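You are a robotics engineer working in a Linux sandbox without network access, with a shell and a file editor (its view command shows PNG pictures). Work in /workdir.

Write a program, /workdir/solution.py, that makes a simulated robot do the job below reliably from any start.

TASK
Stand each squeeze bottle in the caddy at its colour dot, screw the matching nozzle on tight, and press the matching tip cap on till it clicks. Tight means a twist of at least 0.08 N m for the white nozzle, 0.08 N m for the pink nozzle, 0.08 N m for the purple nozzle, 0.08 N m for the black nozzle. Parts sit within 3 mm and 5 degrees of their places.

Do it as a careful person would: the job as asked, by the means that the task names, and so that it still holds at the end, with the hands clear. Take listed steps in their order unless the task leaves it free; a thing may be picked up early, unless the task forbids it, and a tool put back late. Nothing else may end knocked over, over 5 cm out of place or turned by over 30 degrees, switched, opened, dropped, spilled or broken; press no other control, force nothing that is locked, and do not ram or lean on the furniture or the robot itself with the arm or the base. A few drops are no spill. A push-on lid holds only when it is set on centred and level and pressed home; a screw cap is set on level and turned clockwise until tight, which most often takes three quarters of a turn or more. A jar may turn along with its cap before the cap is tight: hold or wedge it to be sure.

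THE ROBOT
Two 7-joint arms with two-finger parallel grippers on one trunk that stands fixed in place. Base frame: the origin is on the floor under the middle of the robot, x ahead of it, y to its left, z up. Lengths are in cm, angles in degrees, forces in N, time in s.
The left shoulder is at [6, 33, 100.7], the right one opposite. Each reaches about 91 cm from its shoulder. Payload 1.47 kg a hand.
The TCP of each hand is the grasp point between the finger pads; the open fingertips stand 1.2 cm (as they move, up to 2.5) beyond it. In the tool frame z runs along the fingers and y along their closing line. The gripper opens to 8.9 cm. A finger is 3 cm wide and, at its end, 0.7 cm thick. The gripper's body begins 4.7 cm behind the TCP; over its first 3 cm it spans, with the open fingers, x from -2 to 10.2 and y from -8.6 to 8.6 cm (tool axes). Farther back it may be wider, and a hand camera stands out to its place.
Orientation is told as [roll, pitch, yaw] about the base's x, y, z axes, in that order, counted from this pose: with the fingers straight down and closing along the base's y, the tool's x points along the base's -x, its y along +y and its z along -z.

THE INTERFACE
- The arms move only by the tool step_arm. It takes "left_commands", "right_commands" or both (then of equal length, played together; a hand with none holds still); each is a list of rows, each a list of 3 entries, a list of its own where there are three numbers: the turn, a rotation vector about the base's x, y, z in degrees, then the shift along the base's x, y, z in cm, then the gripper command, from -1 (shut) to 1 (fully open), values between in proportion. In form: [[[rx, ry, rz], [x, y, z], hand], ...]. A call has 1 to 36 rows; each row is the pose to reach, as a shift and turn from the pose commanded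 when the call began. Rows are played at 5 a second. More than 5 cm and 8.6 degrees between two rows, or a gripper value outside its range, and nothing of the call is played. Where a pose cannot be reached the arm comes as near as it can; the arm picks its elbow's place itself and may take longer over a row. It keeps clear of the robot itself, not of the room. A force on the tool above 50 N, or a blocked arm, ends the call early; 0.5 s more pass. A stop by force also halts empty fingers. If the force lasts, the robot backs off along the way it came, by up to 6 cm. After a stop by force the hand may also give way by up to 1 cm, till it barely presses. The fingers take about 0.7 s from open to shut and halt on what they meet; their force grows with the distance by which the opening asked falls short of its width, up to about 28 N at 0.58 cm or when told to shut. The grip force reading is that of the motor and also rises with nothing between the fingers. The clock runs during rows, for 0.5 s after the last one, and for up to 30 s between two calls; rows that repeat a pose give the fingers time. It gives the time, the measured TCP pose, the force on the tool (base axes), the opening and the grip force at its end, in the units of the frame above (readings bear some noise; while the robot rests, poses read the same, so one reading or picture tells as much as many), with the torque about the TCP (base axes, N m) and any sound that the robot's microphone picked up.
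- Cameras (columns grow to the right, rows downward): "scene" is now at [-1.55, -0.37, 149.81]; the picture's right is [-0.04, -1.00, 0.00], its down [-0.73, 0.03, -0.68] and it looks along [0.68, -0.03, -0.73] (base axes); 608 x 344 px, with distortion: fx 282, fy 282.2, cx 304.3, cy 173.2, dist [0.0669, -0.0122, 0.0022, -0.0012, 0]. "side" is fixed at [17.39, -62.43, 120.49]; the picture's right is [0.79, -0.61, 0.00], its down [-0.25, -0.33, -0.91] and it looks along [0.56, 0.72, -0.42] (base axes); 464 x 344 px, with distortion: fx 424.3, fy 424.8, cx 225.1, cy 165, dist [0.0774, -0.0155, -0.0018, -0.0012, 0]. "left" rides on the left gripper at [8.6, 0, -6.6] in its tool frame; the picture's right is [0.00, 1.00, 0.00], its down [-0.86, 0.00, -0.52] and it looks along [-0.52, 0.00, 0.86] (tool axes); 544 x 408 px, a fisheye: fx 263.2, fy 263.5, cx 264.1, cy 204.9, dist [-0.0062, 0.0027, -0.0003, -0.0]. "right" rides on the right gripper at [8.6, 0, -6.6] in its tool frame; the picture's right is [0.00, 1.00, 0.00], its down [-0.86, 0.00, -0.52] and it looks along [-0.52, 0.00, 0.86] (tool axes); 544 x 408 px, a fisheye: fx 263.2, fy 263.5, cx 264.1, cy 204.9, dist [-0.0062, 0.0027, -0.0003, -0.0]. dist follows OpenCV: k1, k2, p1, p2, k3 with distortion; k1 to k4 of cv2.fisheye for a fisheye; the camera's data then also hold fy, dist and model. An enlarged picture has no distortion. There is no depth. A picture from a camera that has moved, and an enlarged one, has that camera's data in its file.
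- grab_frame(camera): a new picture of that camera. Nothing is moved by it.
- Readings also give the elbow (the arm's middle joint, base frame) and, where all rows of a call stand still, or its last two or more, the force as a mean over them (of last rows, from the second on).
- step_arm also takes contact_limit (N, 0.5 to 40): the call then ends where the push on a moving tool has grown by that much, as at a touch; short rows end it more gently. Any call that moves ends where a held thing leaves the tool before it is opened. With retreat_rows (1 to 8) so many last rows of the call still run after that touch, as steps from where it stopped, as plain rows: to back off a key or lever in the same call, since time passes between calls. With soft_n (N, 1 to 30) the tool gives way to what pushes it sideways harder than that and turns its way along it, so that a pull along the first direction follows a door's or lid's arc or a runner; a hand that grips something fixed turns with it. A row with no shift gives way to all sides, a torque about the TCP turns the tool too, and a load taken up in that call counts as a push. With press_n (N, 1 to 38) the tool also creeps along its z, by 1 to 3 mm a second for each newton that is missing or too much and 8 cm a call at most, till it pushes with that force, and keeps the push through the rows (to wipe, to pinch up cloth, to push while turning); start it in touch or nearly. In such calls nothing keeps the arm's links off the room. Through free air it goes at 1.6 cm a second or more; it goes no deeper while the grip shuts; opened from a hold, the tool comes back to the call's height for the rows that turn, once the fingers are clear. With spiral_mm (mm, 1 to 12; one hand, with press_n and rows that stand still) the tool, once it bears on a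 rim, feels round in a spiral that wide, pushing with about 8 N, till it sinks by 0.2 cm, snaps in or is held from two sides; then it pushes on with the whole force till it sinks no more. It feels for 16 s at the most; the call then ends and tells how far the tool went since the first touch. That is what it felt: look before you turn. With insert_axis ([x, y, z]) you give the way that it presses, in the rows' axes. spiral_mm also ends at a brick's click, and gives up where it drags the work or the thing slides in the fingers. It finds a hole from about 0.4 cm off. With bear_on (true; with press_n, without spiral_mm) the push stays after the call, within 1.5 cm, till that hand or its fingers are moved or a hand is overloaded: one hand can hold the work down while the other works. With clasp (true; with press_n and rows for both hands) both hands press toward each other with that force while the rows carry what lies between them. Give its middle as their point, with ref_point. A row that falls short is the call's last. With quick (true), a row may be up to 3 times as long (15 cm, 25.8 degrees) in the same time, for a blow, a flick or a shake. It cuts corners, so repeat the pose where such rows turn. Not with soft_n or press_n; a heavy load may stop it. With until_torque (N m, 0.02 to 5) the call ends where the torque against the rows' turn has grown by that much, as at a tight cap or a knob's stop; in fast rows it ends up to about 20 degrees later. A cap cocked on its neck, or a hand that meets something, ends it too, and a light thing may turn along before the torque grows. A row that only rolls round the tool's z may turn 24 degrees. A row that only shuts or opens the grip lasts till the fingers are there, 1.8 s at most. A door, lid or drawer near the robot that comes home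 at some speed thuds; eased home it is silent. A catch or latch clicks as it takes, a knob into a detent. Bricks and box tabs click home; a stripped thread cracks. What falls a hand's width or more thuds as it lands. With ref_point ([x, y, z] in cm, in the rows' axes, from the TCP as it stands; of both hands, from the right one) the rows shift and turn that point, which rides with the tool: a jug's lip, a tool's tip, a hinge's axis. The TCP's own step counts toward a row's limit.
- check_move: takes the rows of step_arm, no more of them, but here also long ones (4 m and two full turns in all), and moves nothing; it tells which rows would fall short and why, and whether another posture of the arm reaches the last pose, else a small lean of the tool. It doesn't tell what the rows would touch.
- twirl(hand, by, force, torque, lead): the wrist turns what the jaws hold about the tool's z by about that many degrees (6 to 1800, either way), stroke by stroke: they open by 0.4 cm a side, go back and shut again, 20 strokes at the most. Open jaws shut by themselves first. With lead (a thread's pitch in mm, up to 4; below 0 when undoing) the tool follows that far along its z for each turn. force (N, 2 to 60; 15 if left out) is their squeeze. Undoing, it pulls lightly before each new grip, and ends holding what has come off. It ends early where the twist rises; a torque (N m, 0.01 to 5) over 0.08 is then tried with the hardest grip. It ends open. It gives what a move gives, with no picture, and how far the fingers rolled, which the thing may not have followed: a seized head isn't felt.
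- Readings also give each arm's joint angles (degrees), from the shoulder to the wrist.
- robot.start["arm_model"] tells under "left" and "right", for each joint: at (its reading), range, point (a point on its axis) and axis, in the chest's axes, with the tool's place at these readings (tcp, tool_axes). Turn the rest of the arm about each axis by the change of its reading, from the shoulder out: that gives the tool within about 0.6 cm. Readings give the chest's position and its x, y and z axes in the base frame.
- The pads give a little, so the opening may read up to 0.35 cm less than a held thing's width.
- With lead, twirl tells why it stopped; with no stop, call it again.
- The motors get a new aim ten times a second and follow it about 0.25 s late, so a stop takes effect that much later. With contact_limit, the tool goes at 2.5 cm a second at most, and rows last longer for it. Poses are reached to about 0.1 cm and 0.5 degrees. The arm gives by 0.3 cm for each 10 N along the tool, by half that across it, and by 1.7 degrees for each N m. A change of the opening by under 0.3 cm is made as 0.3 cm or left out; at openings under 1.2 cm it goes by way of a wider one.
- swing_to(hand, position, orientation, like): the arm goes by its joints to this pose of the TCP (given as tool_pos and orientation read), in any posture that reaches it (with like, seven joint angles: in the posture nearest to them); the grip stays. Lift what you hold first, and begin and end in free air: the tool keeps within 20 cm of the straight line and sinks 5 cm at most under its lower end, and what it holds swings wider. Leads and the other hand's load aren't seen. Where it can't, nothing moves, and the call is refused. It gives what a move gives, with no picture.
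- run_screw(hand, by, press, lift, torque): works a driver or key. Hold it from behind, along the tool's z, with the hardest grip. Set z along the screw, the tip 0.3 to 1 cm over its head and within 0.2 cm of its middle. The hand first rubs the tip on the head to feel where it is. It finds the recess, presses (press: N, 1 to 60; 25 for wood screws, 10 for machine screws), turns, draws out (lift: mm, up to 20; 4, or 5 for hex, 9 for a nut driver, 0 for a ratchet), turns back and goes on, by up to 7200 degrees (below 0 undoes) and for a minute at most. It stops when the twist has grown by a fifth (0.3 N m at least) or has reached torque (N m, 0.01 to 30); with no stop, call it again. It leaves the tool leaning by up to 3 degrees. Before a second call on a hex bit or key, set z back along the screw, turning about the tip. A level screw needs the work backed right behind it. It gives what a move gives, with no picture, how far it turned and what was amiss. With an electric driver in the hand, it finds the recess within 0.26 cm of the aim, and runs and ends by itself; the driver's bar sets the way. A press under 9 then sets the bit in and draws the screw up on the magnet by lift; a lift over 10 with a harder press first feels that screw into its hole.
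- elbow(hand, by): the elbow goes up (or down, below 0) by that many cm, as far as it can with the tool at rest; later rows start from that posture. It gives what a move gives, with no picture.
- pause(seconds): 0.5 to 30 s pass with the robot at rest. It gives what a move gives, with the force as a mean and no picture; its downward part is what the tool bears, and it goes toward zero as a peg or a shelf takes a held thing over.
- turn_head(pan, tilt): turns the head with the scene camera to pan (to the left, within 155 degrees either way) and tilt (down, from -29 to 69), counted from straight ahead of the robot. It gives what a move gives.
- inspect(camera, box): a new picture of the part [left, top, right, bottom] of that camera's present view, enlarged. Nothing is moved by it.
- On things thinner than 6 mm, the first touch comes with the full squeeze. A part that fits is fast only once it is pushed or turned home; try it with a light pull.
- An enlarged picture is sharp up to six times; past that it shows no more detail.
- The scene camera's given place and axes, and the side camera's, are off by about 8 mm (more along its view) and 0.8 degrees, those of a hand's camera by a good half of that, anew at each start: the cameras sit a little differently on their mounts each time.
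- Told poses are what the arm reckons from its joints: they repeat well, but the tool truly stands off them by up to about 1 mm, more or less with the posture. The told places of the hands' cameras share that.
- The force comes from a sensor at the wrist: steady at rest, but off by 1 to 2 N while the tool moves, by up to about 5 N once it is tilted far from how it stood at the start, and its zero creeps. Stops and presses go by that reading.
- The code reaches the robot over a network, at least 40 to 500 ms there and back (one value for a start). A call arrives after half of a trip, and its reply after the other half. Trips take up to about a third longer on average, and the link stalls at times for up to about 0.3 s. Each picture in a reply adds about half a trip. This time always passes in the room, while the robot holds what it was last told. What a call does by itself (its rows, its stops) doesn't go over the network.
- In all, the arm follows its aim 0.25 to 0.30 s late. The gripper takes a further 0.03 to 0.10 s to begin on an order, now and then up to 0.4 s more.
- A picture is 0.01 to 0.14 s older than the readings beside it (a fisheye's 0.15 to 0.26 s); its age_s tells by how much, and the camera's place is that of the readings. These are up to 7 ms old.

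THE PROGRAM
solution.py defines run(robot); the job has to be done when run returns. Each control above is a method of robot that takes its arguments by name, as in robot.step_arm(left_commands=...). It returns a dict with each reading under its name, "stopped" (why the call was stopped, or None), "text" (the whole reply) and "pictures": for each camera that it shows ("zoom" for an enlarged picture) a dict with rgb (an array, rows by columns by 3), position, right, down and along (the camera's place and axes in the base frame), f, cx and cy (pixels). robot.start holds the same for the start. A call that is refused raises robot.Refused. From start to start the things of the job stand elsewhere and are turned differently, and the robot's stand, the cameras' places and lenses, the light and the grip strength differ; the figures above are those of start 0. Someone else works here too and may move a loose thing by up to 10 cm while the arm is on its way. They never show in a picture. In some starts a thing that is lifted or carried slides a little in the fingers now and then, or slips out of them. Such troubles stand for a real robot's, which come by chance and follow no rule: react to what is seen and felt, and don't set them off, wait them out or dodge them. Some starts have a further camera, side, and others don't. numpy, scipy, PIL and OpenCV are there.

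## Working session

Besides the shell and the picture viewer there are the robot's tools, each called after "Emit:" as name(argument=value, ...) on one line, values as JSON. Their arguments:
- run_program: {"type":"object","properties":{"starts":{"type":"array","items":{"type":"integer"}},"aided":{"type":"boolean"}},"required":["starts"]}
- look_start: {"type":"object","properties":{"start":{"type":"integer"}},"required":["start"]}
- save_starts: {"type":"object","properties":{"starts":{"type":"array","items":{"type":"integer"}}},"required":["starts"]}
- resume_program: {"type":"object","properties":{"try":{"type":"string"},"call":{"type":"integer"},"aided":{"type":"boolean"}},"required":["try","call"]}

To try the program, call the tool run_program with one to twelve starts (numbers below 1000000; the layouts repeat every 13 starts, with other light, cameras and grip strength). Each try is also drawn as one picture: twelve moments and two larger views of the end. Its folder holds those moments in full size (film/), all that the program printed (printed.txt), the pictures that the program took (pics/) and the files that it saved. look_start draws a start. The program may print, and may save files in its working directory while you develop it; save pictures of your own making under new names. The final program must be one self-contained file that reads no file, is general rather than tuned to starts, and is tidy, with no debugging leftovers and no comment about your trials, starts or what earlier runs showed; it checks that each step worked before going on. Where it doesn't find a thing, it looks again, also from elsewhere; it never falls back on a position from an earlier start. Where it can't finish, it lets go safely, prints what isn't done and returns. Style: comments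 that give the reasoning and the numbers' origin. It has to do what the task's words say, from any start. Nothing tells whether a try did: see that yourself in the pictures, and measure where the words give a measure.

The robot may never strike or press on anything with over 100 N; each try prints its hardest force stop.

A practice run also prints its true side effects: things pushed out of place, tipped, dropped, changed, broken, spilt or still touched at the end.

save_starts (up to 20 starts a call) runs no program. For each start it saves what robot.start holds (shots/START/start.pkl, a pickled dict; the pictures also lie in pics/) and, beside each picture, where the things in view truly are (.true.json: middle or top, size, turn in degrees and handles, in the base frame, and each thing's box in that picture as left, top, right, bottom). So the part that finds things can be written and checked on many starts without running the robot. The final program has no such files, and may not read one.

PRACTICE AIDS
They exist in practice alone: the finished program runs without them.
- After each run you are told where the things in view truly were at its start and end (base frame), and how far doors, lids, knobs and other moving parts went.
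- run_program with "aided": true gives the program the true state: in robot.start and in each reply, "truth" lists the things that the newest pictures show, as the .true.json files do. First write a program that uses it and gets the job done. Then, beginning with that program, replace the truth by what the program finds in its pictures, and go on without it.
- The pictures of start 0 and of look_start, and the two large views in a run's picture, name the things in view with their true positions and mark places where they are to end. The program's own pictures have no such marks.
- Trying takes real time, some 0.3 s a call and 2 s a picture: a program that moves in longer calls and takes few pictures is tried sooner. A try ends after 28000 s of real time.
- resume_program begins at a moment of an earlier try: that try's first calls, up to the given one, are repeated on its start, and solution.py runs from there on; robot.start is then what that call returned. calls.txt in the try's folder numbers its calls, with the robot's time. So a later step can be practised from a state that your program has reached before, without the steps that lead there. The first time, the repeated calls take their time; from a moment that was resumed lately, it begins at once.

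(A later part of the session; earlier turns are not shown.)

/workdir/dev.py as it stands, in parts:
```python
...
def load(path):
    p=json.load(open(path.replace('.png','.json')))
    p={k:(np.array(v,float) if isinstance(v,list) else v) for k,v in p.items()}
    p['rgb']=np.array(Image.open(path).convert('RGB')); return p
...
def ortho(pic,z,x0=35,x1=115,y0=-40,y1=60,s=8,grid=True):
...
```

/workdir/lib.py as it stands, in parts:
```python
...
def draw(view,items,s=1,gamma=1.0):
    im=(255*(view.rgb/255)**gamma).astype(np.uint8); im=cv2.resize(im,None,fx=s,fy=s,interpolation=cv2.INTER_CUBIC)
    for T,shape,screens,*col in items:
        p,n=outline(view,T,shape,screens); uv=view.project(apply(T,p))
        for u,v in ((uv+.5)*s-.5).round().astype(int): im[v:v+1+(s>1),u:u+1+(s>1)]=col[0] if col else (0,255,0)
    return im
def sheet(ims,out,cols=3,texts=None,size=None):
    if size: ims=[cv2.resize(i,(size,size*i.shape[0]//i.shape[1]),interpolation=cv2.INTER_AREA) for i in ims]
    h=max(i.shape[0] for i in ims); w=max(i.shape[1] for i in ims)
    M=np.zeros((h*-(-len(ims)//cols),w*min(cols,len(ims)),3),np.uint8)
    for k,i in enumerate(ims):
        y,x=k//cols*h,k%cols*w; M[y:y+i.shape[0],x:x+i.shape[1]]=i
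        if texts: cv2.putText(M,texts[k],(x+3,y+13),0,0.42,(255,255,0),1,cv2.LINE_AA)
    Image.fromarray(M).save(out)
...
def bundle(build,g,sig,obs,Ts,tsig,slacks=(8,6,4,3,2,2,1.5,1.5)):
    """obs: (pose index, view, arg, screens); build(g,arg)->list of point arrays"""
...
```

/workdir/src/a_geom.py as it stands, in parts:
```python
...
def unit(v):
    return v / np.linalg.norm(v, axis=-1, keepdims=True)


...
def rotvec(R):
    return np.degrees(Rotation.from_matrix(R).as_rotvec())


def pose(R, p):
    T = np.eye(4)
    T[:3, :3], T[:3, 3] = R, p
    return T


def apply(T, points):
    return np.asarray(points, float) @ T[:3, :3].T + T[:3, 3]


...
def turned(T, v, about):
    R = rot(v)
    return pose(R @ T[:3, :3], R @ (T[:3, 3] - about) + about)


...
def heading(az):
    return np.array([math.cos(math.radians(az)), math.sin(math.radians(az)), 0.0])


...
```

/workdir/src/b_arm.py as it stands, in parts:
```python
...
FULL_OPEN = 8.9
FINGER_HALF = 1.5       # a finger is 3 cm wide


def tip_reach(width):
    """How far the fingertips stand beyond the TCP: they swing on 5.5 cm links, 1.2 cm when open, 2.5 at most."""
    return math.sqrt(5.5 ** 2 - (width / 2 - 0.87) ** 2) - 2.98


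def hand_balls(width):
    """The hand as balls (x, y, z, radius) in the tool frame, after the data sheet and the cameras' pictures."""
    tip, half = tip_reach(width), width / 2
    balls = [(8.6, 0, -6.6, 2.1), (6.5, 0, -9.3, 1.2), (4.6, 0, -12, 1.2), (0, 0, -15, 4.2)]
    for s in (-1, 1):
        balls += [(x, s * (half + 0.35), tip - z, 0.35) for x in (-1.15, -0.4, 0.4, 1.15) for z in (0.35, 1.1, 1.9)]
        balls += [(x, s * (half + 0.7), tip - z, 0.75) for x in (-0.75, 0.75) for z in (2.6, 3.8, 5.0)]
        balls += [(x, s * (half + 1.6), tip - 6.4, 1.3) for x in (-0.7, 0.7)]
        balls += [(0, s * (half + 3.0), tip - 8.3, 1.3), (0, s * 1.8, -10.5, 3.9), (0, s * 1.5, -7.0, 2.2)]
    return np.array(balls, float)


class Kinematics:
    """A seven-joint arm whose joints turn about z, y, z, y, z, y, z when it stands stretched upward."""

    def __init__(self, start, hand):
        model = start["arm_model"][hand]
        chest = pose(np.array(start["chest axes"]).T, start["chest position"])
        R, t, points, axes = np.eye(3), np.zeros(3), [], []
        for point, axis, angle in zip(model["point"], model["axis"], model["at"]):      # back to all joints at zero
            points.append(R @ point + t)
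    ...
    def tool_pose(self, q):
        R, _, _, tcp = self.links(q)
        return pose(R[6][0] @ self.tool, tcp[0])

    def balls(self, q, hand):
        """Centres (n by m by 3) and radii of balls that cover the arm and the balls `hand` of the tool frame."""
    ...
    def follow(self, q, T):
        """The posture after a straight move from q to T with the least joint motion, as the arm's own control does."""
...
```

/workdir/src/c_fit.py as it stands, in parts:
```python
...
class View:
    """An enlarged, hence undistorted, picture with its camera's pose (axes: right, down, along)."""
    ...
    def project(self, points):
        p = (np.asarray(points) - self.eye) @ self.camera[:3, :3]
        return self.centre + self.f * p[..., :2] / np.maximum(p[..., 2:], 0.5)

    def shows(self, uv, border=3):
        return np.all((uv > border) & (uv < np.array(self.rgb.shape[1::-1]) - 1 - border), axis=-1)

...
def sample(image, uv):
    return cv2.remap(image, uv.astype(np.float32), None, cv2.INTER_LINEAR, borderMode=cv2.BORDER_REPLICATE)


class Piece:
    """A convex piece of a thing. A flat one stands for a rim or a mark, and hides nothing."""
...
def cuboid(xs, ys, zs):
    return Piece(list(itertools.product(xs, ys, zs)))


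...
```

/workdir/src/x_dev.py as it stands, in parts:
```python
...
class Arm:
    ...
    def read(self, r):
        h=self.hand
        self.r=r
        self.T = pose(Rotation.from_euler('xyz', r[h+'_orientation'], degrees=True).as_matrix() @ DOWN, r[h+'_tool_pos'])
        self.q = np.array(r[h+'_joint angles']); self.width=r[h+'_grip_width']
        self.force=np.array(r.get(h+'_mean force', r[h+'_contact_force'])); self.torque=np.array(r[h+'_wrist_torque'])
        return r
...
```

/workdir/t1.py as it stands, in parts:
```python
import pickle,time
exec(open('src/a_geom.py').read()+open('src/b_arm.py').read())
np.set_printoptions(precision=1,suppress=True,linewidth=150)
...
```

```bash
cd /workdir; cat > t4.py <<'E'
exec(open('lib.py').read())
N=pose(np.array([[0,1,0],[-.8557,0,-.5174],[-.5174,0,.8557]]).T,[8.6,0,-6.6])
def plate(hx,ys,z0,z1,r,tx=0):
    return np.array([(sx*(hx+(tx if sz<0 else 0)-r+r*math.cos(a)),y,z+sz*(r*math.sin(a)-r)) for y in ys for sx in(-1,1) for z,sz in((z0,-1),(z1,1)) for a in np.radians([0,22.5,45,67.5,90])])
def build(g,w):
    a,b,hx,r1,px,c,r2,L,t,k,bx,d89,d5,L1,f,tb,tp,ty,x0,sl=g; tip=tip_reach(w)+(d89 if w>8 else d5 if w>4 else 0); out=[]
    for s in (-1,1):
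        P=[plate(hx,(s*(w/2+a),s*(w/2+b)),tip-L1,tip,r1),plate(px,(s*(w/2+f),s*(w/2+a+.1)),tip-L,tip-c,r2)+[x0,0,0],np.array(list(itertools.product((-bx,bx),(s*(w/2+a+.1),s*(w/2+t)),(tip-4.0,tip-k))))]
        P[0][:,1]+=s*tb*(tip-P[0][:,2])/4.5; P[1][:,1]+=s*tp*(tip-P[1][:,2])/4.5; P[2][:,1]+=s*sl*(tip-P[2][:,2])/4.5
        for p in P: p[:,1]+=s*ty*(tip-p[:,2])/4.5
        out+=P
    return out
g=[.2,.7,1.6,.4,1.48,.13,.3,4.45,1.4,1.15,.8,0,0,4.5,0,0,0,0,0,0]
obs=[];Ts=[];names=[]
for s in [f"013_start{i}" for i in range(6)]+[f"014_start{i}" for i in (0,2,3)]:
    d=pickle.load(open(f'runs/{s}/data.pkl','rb'))
    for h in ('right','left'):
        S=[(View(sh['pic'],N),sh['width']) for sh in d['shots'] if sh['tag']=='finger' and sh['hand']==h]
        if not S: continue
        T,sc=fit(np.eye(4),[(v,[Piece(p) for p in build(g,w)],()) for v,w in S],np.eye(3)*0.9)
        obs+=[(len(Ts),v,w,()) for v,w in S]; Ts.append(T); names.append((s,h))
sig=np.full(len(g),.1); sig[[14,17,18]]=1e-5
g,e,Ts=bundle(build,g,sig,obs,Ts,[1,1,1,2,2,2],(12,10,8,6,4,3,2,2,1.5,1.5))
print(dict(zip('a,b,hx,r1,px,c,r2,L,t,k,bx,d89,d5,L1,f,tb,tp,ty,x0,sl'.split(','),g.round(3).tolist())))
R=[]
for n,T in zip(names,Ts):
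    M=np.linalg.inv(T)@N; R.append(np.r_[M[:3,3]-N[:3,3],rotvec(M[:3,:3]@N[:3,:3].T)])
print(np.mean(R[:12],0),np.std(R[:12],0))
pickle.dump({n:np.linalg.inv(T)@N for n,T in zip(names,Ts)},open('mounts.pkl','wb'))
sheet([draw(v,[(Ts[k],[Piece(p) for p in build(g,w)],())],s=1.5,gamma=.5) for k,v,w,_ in (obs[52],obs[55])],'v/m.png',2)
E
python t4.py; python t5.py 0 | awk '/cam/{gsub(/[][]/," ");for(i=1;i<=NF;i++)if($i=="cam"){printf "%s,%s ",$(i+1),$(i+2)};next}{print "\n" $0}'
```

```text
score 0.597 rms 0.8
{'a': 0.211, 'b': 0.71, 'hx': 1.628, 'r1': 0.394, 'px': 1.461, 'c': 0.129, 'r2': 0.216, 'L': 4.446, 't': 1.435, 'k': 1.103, 'bx': 0.754, 'd89': -0.027, 'd5': 0.0, 'L1': 4.456, 'f': 0.0, 'tb': -0.012, 'tp': 0.014, 'ty': -0.0, 'x0': 0.0, 'sl': -0.027}
[-0.13  0.04 -0.25 -0.07  1.24  0.02] [0.34 0.21 0.54 0.29 0.3  0.31]

score 0.749 rms 0.57

squeeze [1.864, 5.782, 0.376, 1.233, 5.979, 0.825, 7.247, 0.714]
0.15,0.07 0.29,0.09 0.27,0.08 0.31,-0.14 0.24,-0.02 0.33,-0.03 0.32,-0.03 0.29,-0.01 0.28,-0.02 0.24,0.05 0.32,0.03 0.36,0.1 0.32,0.03 0.44,0.02 0.33,0.02 
score 0.876 rms 0.48

nozzle [1.293, 1.448, 1.184, 1.642, 0.558, 2.415, 0.296, 3.109, 0.177, 3.506]
0.18,-0.03 0.21,0.07 0.32,0.06 0.35,-0.08 0.3,0.01 0.33,-0.01 0.3,-0.02 0.29,0.01 
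score 0.911 rms 0.53

tip cap [0.69, 0.746, 0.623, 1.479, 0.496, 1.664]
0.2,-0.1 0.16,0.01 0.29,0.14 0.39,-0.01 0.35,-0.01 0.3,-0.03 0.25,-0.01 0.3,0.04 0.19,0.03 0.3,0.05 0.31,-0.03 0.23,-0.06 
score 0.737 rms 0.57

caddy [1.953, 0.751, 6.017, 0.845, -2.496, -0.079, 3.241]
0.18,0.06 0.2,0.12 0.15,0.02 0.22,0.07 0.31,-0.06 0.32,-0.02 0.32,-0.03 0.28,-0.07 0.26,0. 0.3,0.01 0.29,0. 
```

```bash
cd /workdir; sed -i 's/tip-L1,tip,r1)/tip-L1,tip,r1,tb)/; s/tip-L,tip-c,r2)/tip-L,tip-c,r2,tp)/; /P\[0\]\[:,1\]+=s\*tb/d; s/sig\[\[14,17,18\]\]/sig[[14,17,18,19]]/' t4.py; python t4.py;  python t5.py 0 | awk '/cam/{gsub(/[][]/," ");for(i=1;i<=NF;i++)if($i=="cam"){printf "%s,%s ",$(i+1),$(i+2)};next}{print "\n" $0}' | grep -v "^$\|score"; python t4.py >/dev/null
```

```text
score 0.609 rms 0.77
{'a': 0.203, 'b': 0.697, 'hx': 1.604, 'r1': 0.402, 'px': 1.429, 'c': 0.14, 'r2': 0.194, 'L': 4.454, 't': 1.412, 'k': 1.142, 'bx': 0.769, 'd89': -0.013, 'd5': 0.013, 'L1': 4.456, 'f': 0.0, 'tb': 0.083, 'tp': 0.043, 'ty': 0.0, 'x0': 0.0, 'sl': 0.0}
[-0.06  0.04 -0.14 -0.07  0.49  0.02] [0.34 0.2  0.54 0.28 0.35 0.31]
squeeze [1.851, 5.914, 0.387, 1.214, 6.148, 0.81, 7.459, 0.7]
-0.02,0.08 0.09,0.1 0.09,0.09 0.1,-0.13 0.06,-0.01 0.12,-0.03 0.09,-0.04 0.08,-0.02 0.04,-0.03 0.03,0.04 0.15,0.03 0.17,0.1 0.15,0.03 0.24,0.01 0.16,0.01 
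nozzle [1.294, 1.432, 1.192, 1.622, 0.558, 2.407, 0.296, 3.107, 0.178, 3.504]
0.02,-0.03 0.05,0.08 0.17,0.07 0.2,-0.07 0.11,0. 0.14,-0.02 0.11,-0.03 0.1,0. 
tip cap [0.69, 0.726, 0.624, 1.474, 0.501, 1.658]
0.04,-0.09 -0.,0.02 0.12,0.14 0.23,-0. 0.16,-0.01 0.11,-0.04 0.06,-0.01 0.11,0.04 0.04,0.03 0.14,0.05 0.15,-0.03 0.07,-0.06 
caddy [1.952, 0.757, 6.017, 0.845, -2.494, -0.019, 3.14]
0.02,0.07 0.04,0.13 0.,0.03 0.06,0.07 0.12,-0.06 0.11,-0.02 0.14,-0.03 0.08,-0.08 0.11,-0. 0.15,0.01 0.14,0. 
```

View /workdir/v/m.png

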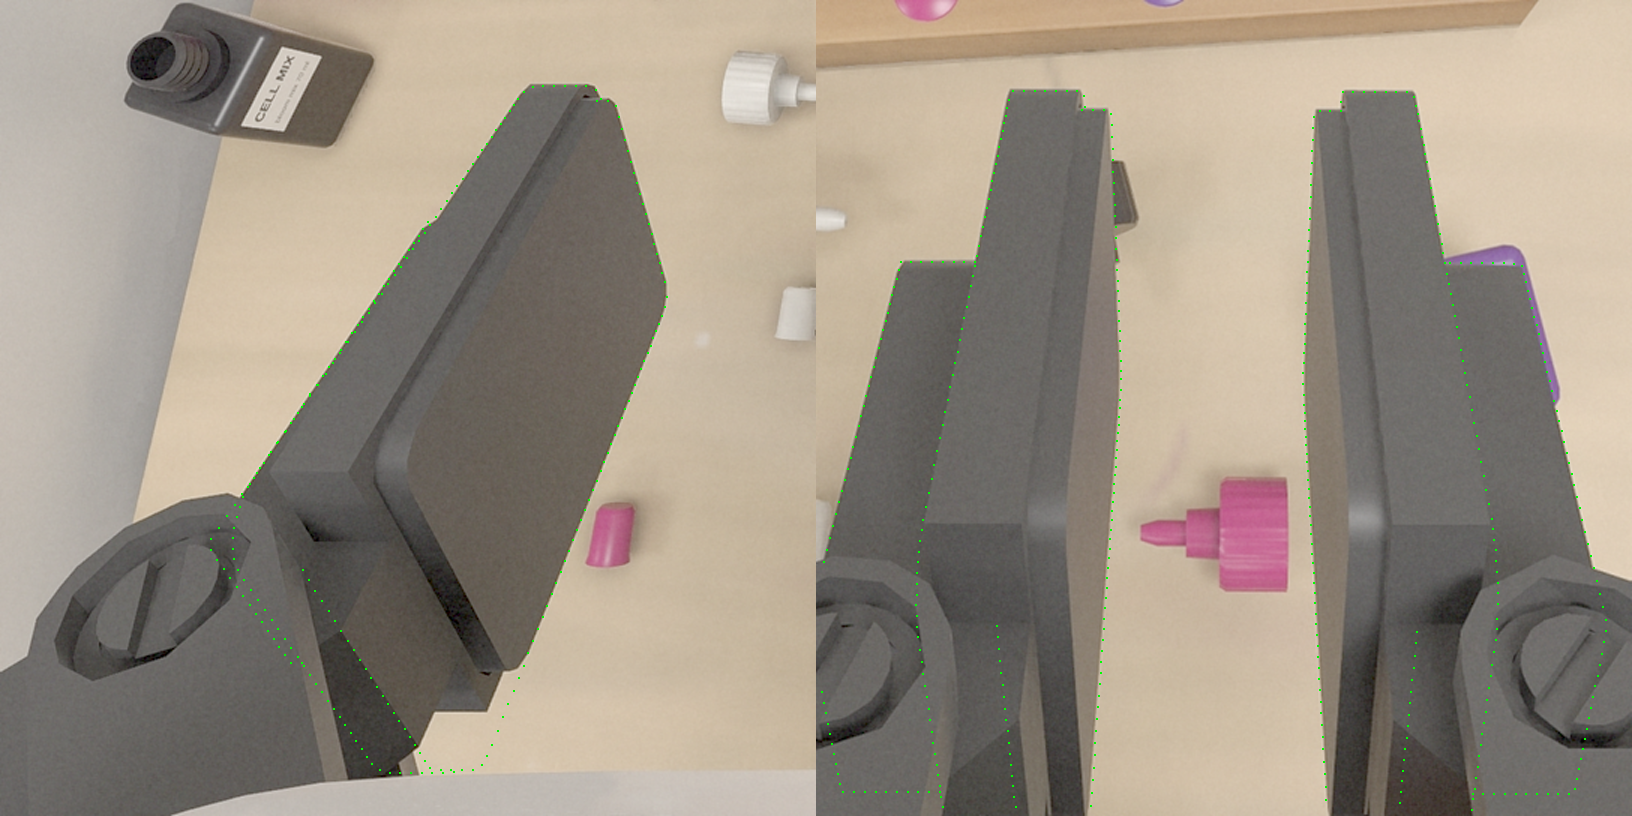

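```bash
cd /workdir; python - <<'E'
s=open('t4.py').read()
s=s.replace("g=[.2,.7,1.6,.4,1.48,.13,.3,4.45,1.4,1.15,.8,0,0,4.5,0,0,0,0,0,0]","""g=[.2,.7,1.6,.4,1.45,.13,.25,3.3,1.4,1.15,.8,0,0,3.6,0,0,0,0,0,0]
def scr(w):
    return [(np.eye(4),[cuboid((-2,2),(-8,8),(-9,tip_reach(w)-3.05))])]""")
s=s.replace("obs+=[(len(Ts),v,w,()) for v,w in S]","obs+=[(len(Ts),v,w,[(T,scr(w)[0][1])]) for v,w in S]").replace("sig[[14,17,18,19]]","sig[[7,13,14,15,16,17,18,19]]").replace("build(g,w)],())],s=1.5","build(g,w)],_)],s=1.5")
open('t4.py','w').write(s)
E
python t4.py;  python t5.py 0 | awk '/cam/{gsub(/[][]/," ");for(i=1;i<=NF;i++)if($i=="cam"){printf "%s,%s ",$(i+1),$(i+2)};next}{print "\n" $0}' | grep -v "^$\|score"; sed 's/sig\[\[7,13,14,15,16,/sig[[7,13,14,/' t4.py > t4b.py; python t4b.py;  python t5.py 0 | awk '/cam/{gsub(/[][]/," ");for(i=1;i<=NF;i++)if($i=="cam"){printf "%s,%s ",$(i+1),$(i+2)};next}{print "\n" $0}' | grep -v "^$\|score"
```

```text
score 0.86 rms 0.53
{'a': 0.211, 'b': 0.709, 'hx': 1.571, 'r1': 0.363, 'px': 1.464, 'c': 0.137, 'r2': 0.279, 'L': 3.3, 't': 1.41, 'k': 1.124, 'bx': 0.75, 'd89': 0.01, 'd5': 0.007, 'L1': 3.6, 'f': 0.0, 'tb': 0.0, 'tp': -0.0, 'ty': 0.0, 'x0': 0.0, 'sl': 0.0}
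[-0.06  0.04 -0.1  -0.04  0.38  0.03] [0.36 0.22 0.51 0.29 0.35 0.32]
squeeze [1.841, 5.989, 0.391, 1.256, 6.06, 0.805, 7.567, 0.692]
-0.12,0.08 -0.02,0.1 -0.01,0.1 -0.01,-0.12 -0.04,-0.01 0.04,-0.02 -0.01,-0.02 0.,-0.01 -0.05,-0.01 -0.05,0.05 0.07,0.04 0.08,0.11 0.07,0.04 0.15,0.02 0.08,0.02 
nozzle [1.294, 1.428, 1.194, 1.612, 0.558, 2.402, 0.296, 3.102, 0.179, 3.5]
-0.08,-0.03 -0.04,0.09 0.08,0.08 0.1,-0.07 0.04,0.02 0.07,0.01 0.04,-0. 0.04,0.02 
tip cap [0.689, 0.713, 0.623, 1.471, 0.501, 1.654]
-0.05,-0.08 -0.09,0.02 0.03,0.15 0.13,0. 0.09,0. 0.04,-0.02 -0.01,0.01 0.04,0.05 -0.03,0.04 0.07,0.06 0.07,-0.03 -0.01,-0.05 
caddy [1.951, 0.76, 6.017, 0.845, -2.492, 0.008, 3.077]
-0.06,0.07 -0.05,0.13 -0.08,0.03 -0.03,0.07 0.06,-0.04 0.05,-0. 0.08,-0.02 0.02,-0.06 0.05,0.01 0.09,0.02 0.09,0.01 
score 0.852 rms 0.6
{'a': 0.211, 'b': 0.707, 'hx': 1.567, 'r1': 0.349, 'px': 1.466, 'c': 0.134, 'r2': 0.284, 'L': 3.3, 't': 1.409, 'k': 1.122, 'bx': 0.752, 'd89': 0.011, 'd5': 0.008, 'L1': 3.6, 'f': 0.0, 'tb': 0.04, 'tp': -0.04, 'ty': -0.0, 'x0': 0.0, 'sl': 0.0}
[-0.05  0.04 -0.08 -0.05  0.29  0.03] [0.37 0.22 0.5  0.29 0.37 0.32]
squeeze [1.84, 5.998, 0.392, 1.261, 6.053, 0.805, 7.575, 0.691]
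-0.13,0.08 -0.03,0.1 -0.01,0.09 -0.01,-0.13 -0.04,-0.01 0.06,-0.02 0.01,-0.02 0.02,-0.01 -0.02,-0.01 -0.02,0.05 0.04,0.03 0.05,0.1 0.04,0.04 0.11,0.02 0.05,0.01 
nozzle [1.293, 1.428, 1.193, 1.613, 0.558, 2.402, 0.296, 3.101, 0.178, 3.5]
-0.08,-0.03 -0.05,0.08 0.07,0.08 0.1,-0.07 0.07,0.02 0.1,0.01 0.08,-0. 0.07,0.02 
tip cap [0.69, 0.707, 0.623, 1.471, 0.501, 1.653]
-0.06,-0.09 -0.1,0.02 0.02,0.14 0.13,-0. 0.13,0. 0.08,-0.02 0.02,0.01 0.08,0.05 -0.07,0.03 0.03,0.06 0.04,-0.03 -0.04,-0.05 
caddy [1.951, 0.761, 6.017, 0.845, -2.491, 0.008, 3.075]
-0.07,0.07 -0.06,0.13 -0.08,0.03 -0.04,0.07 0.09,-0.04 0.09,-0. 0.12,-0.02 0.05,-0.06 0.01,0.01 0.04,0.02 0.05,0. 
```

```bash
cd /workdir; python t4.py > /dev/null
cat > t6.py <<'E'
exec(open('lib.py').read())
mounts=pickle.load(open('mounts.pkl','rb'))
d=pickle.load(open('runs/014_start0/data.pkl','rb')); kin=Kinematics(d['start'],'right'); ims=[]
for sh in d['shots'][24:]:
    v=View(sh['pic'],sh['T']@mounts[('013_start0','left')]); T,q,w=sh['other']
    im=cv2.resize((255*(v.rgb/255)**.7).astype(np.uint8),None,fx=1.5,fy=1.5)
    c,r=kin.balls(q,hand_balls(w)); c=c[0]; n=len(hand_balls(w)); c[-n:]=apply(T,hand_balls(w)[:,:3])
    mask=np.zeros(im.shape[:2],np.uint8)
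    S=unit(np.random.default_rng(0).normal(size=(300,3)))
    for p,rr in zip(c,r):
        cv2.fillConvexPoly(mask,cv2.convexHull((v.project(p+rr*S)*1.5).astype(np.int32)),1)
    cv2.drawContours(im,cv2.findContours(mask,cv2.RETR_LIST,cv2.CHAIN_APPROX_NONE)[0],-1,(0,255,0),1)
    for x in range(-10,13,2):
        for z in range(-20,3,2):
            u=(v.project(apply(T,[x,0,z]))*1.5).astype(int); cv2.circle(im,tuple(u.tolist()),2 if x%10 or z%10 else 4,(255,0,0),-1)
    ims.append(im); print(apply(np.linalg.inv(T),v.eye))
sheet([ims[0],ims[2]],'v/m.png',2)
E
python t6.py
```

```text
[  2.42 -31.89 -22.22]
[ 21.31 -21.77  13.01]
[31.88 -9.05  0.4 ]
```

View /workdir/v/m.png

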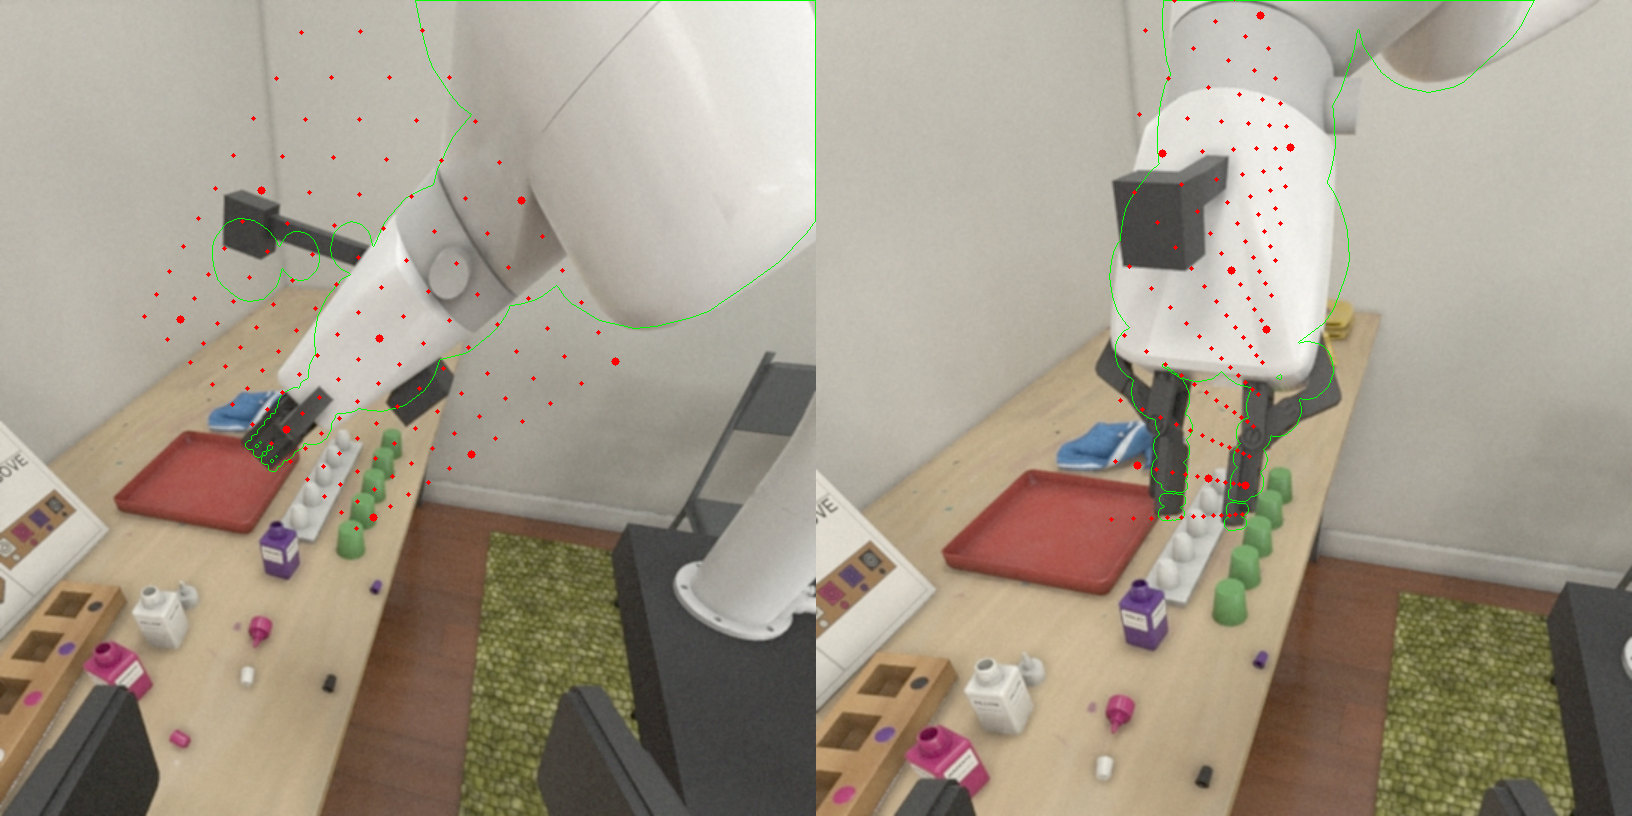

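```bash
cd /workdir; python - <<'E'
s=open('src/b_arm.py').read()
a=s.index('def hand_balls'); b=s.index('class Kinematics')
s=s[:a]+'''def hand_balls(width):
    """The hand as balls (x, y, z, radius) in the tool frame, measured in pictures of it."""
    tip, half = tip_reach(width), width / 2
    balls = [(9.2, 0, -7.5, 2.5), (6.5, 0, -8.6, 1.0), (4.3, 0, -9.5, 1.0),         # camera on its stalk
             (-4.8, 0, -9.2, 2.1), (-4.8, 0, -11.2, 2.1),                           # box on the other side
             (0, 0, -15, 4.6), (0, 0, -6.5, 2.3)]
    for s in (-1, 1):
        balls += [(x, s * (half + 0.35), tip - z, 0.36) for x in (-1.2, 0, 1.2) for z in (0.36, 1.5, 2.8)]
        balls += [(0, s * (half + 0.7), tip - z, 0.75) for z in (1.7, 3.0)]
        balls += [(0, s * (half + 0.9), tip - 4.3, 1.3), (0, s * (half + 1.8), tip - 5.5, 1.3),
                  (0, s * (half + 3.1), tip - 6.8, 1.4), (0, s * 3, -6.5, 2.3), (0, s * 1.5, -10.5, 3.9),
                  (0, s * 4, -14.5, 1.8)]
    return np.array(balls, float)


'''+s[b:]
s=s.replace('FINGER_HALF = 1.5       # a finger is 3 cm wide\n','')
open('src/b_arm.py','w').write(s)
E
sed -i 's/sheet(\[ims\[0\],ims\[2\]\],.v\/m.png.,2)/sheet(ims,"v\/m.png",3,size=560)/' t6.py; python t6.py >/dev/null
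cat > t7.py <<'E'
exec(open('lib.py').read())
mounts=pickle.load(open('mounts.pkl','rb'))
rows={}
for s in range(6):
    d=pickle.load(open(f'runs/013_start{s}/data.pkl','rb'))
    sh=[x for x in d['shots'] if x['tag']=='survey'][0]; v=View(sh['pic'],sh['T']@mounts[(f'013_start{s}','right')])
    wood=np.median(v.rgb[200:330,200:400].reshape(-1,3),0); print(s,wood)
    r=np.log((v.smooth+8)/(wood+8)); F=np.dstack([r[...,0]-r[...,1],r[...,2]-r[...,1],r[...,1]])
    for t in sh['truth']:
        c=np.array(t['centre'],float)
        if 'squeeze' in t['name']: c=c+[0,0,2.2]+heading(t['yaw']+45)*1.7
        if 'caddy' in t['name']: c=c+[0,0,1.5]
        uv=v.project(c)
        if uv[1]<320 and v.shows(uv): rows.setdefault(t['name'].split()[0]+('' if 'cap' not in t['name'] else ' cap'),[]).append(sample(F,uv[None,None])[0,0])
    W=F[200:330,150:420].reshape(-1,3); print('   table pct',np.percentile(W,[8,50,85],axis=0).T.round(2).tolist())
for k,x in sorted(rows.items()): print(k,len(x),np.min(x,0),np.median(x,0),np.max(x,0))
E
python t7.py
```

```text
0 [161. 142. 109.]
   table pct [[-0.02, 0.01, 0.02], [-0.02, -0.0, 0.05], [-0.45, -0.06, 0.09]]
1 [192. 169. 128.]
   table pct [[-0.01, 0.0, 0.02], [-0.02, 0.0, 0.02], [-0.47, -0.03, 0.08]]
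2 [155. 132. 101.]
   table pct [[-0.01, 0.01, 0.02], [-0.02, 0.01, 0.03], [-0.37, -0.04, 0.09]]
3 [163. 138. 104.]
   table pct [[-0.08, 0.01, 0.04], [-0.03, -0.0, 0.15], [-0.77, -0.02, 0.08]]
4 [176. 159. 128.]
   table pct [[-0.01, 0.0, 0.03], [-0.04, 0.0, 0.03], [-0.6, -0.02, 0.08]]
5 [166. 144. 110.]
   table pct [[-0.01, 0.01, 0.04], [-0.1, -0.0, 0.02], [-0.42, -0.05, 0.09]]
black 8 [-0.12  0.06 -1.52] [-0.11  0.2  -1.27] [-0.01  0.26 -0.87]
black cap 1 [-0.08  0.18 -1.09] [-0.08  0.18 -1.09] [-0.08  0.18 -1.09]
bottle 6 [ 0.13 -0.21 -0.21] [ 0.15 -0.17 -0.18] [ 0.15 -0.14 -0.16]
pink 9 [ 0.54  0.51 -1.54] [ 0.84  0.7  -1.05] [ 1.29  1.08 -0.59]
pink cap 4 [ 0.76  0.63 -1.18] [ 0.88  0.71 -1.11] [ 0.93  0.79 -1.  ]
purple 11 [ 0.03  0.58 -1.28] [ 0.21  0.81 -1.  ] [ 0.28  0.94 -0.42]
purple cap 2 [ 0.22  0.8  -0.98] [ 0.25  0.85 -0.98] [ 0.27  0.89 -0.97]
white 8 [-0.13  0.16 -0.01] [-0.11  0.18  0.19] [-0.1   0.19  0.35]
white cap 3 [-0.11  0.16  0.1 ] [-0.11  0.17  0.17] [-0.1   0.18  0.33]
```

View /workdir/v/m.png

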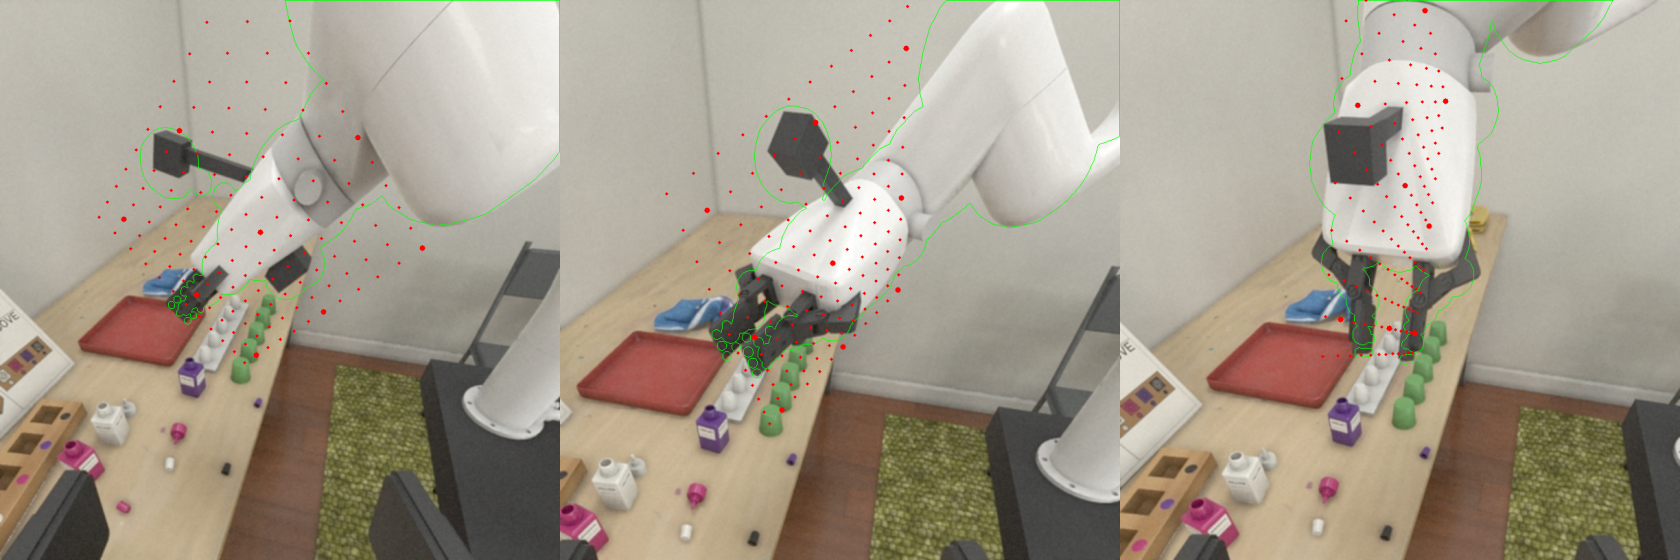

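```bash
cd /workdir; python - <<'E'
s=open('src/b_arm.py').read()
s=s.replace("""                  (0, s * 4, -14.5, 1.8)]""","""                  (0, s * 4, -14.5, 1.8), (1.2, s * 4, -5.5, 1.1), (-1.2, s * 4, -5.5, 1.1)]""")
open('src/b_arm.py','w').write(s)
E
grep -h "q\[" runs/009_start0/printed.txt | cut -c1-190 | head -24
```

```text
[223] start r p[79.62  2.49 84.05] az44.8 ln50.2 w3.47 gf0.1 F[-0.6  0.1  0.3] M[-0.06  0.   -0.09] q[ 27  59  -2  66  68  17 -77] 
[226] grip r p[79.73  2.31 84.4 ] az45.4 ln49.9 w2.56 gf27.8 F[-0.7   0.31  0.64] M[-0.05  0.02 -0.07] q[ 27  58  -3  66  67  18 -76] 
[228] turn 0 r p[79.44  2.62 84.41] az14.0 ln49.5 w2.56 gf28.2 F[-1.1 -0.4  2.2] M[-0.22  0.09 -0.1 ] q[ 53  67 -38  68  58   9 -18] ['stopped in row 8 (right hand): the torque grew by the a
[230] pause r p[79.44  2.62 84.41] az14.2 ln49.5 w2.56 gf27.5 F[-0.42  0.35  1.14] M[-0.11  0.04 -0.08] q[ 53  67 -38  68  58   9 -18] 
[231] pause r p[79.44  2.63 84.41] az14.2 ln49.5 w2.56 gf28.3 F[-0.33  0.1   0.72] M[-0.14  0.03 -0.09] q[ 53  67 -38  68  58   9 -18] 
[232] pause r p[79.45  2.63 84.41] az14.2 ln49.5 w2.56 gf28.0 F[-0.3   0.06  0.61] M[-0.11  0.05 -0.06] q[ 53  67 -38  68  58   9 -18] 
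```

```bash
cd /workdir; grep -h "q\[" runs/010_start0/printed.txt | sed 's/F\[.*q\[/q[/' | cut -c1-110 | sed -n '1,8p;26,30p'; python - <<'E'
exec(open('lib.py').read())
st=pickle.load(open('shots/0/start.pkl','rb')); k=Kinematics(st,'right'); print(st['arm_model']['right']['range'])
q=np.array([27,58,-3,66,67,18,-76.]); T=k.tool_pose(q); c=np.array([80.3,3.07,82])
for i in range(1,13):
    t=time.time(); q=k.follow(q,turned(T,[0,0,-5*i],c))
    if i%3==0: print(45-5*i,q,time.time()-t)
E
```

```text
[232] start r p[79.46  2.64 84.38] az14.2 ln49.5 w2.56 gf28.2 q[ 53  67 -38  68  58   9 -18] 
[[-175.0, 175.0], [-116.0, 118.0], [-175.0, 175.0], [-3.0, 181.0], [-175.0, 175.0], [-95.0, 178.0], [-175.0, 175.0]]
30 [ 36.58  58.73 -11.71  68.78  66.1    6.61 -57.14] 0.0006816387176513672
15 [ 52.3   65.34 -35.15  69.92  59.86   6.86 -21.97] 0.0008721351623535156
0 [ 63.29  77.03 -58.9   67.5   53.02  18.15  14.6 ] 0.0006666183471679688
-15 [ 63.74  85.93 -73.5   57.08  45.46  35.33  43.48] 0.0006947517395019531
```

```bash
cd /workdir; python - <<'E'
exec(open('lib.py').read())
ims=[]
for s in (1,4,9):
    p=dev.load(f'shots/{s}/pics/000_scene.png') if glob.glob(f'shots/{s}/pics/000_scene.png') else dev.load(glob.glob(f'shots/{s}/pics/*scene.png')[0])
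    ims.append(dev.ortho(p,91,x0=30,x1=130,y0=10,y1=110,s=5))
sheet(ims,'v/m.png',3)
E
```

```text
(no output)
```

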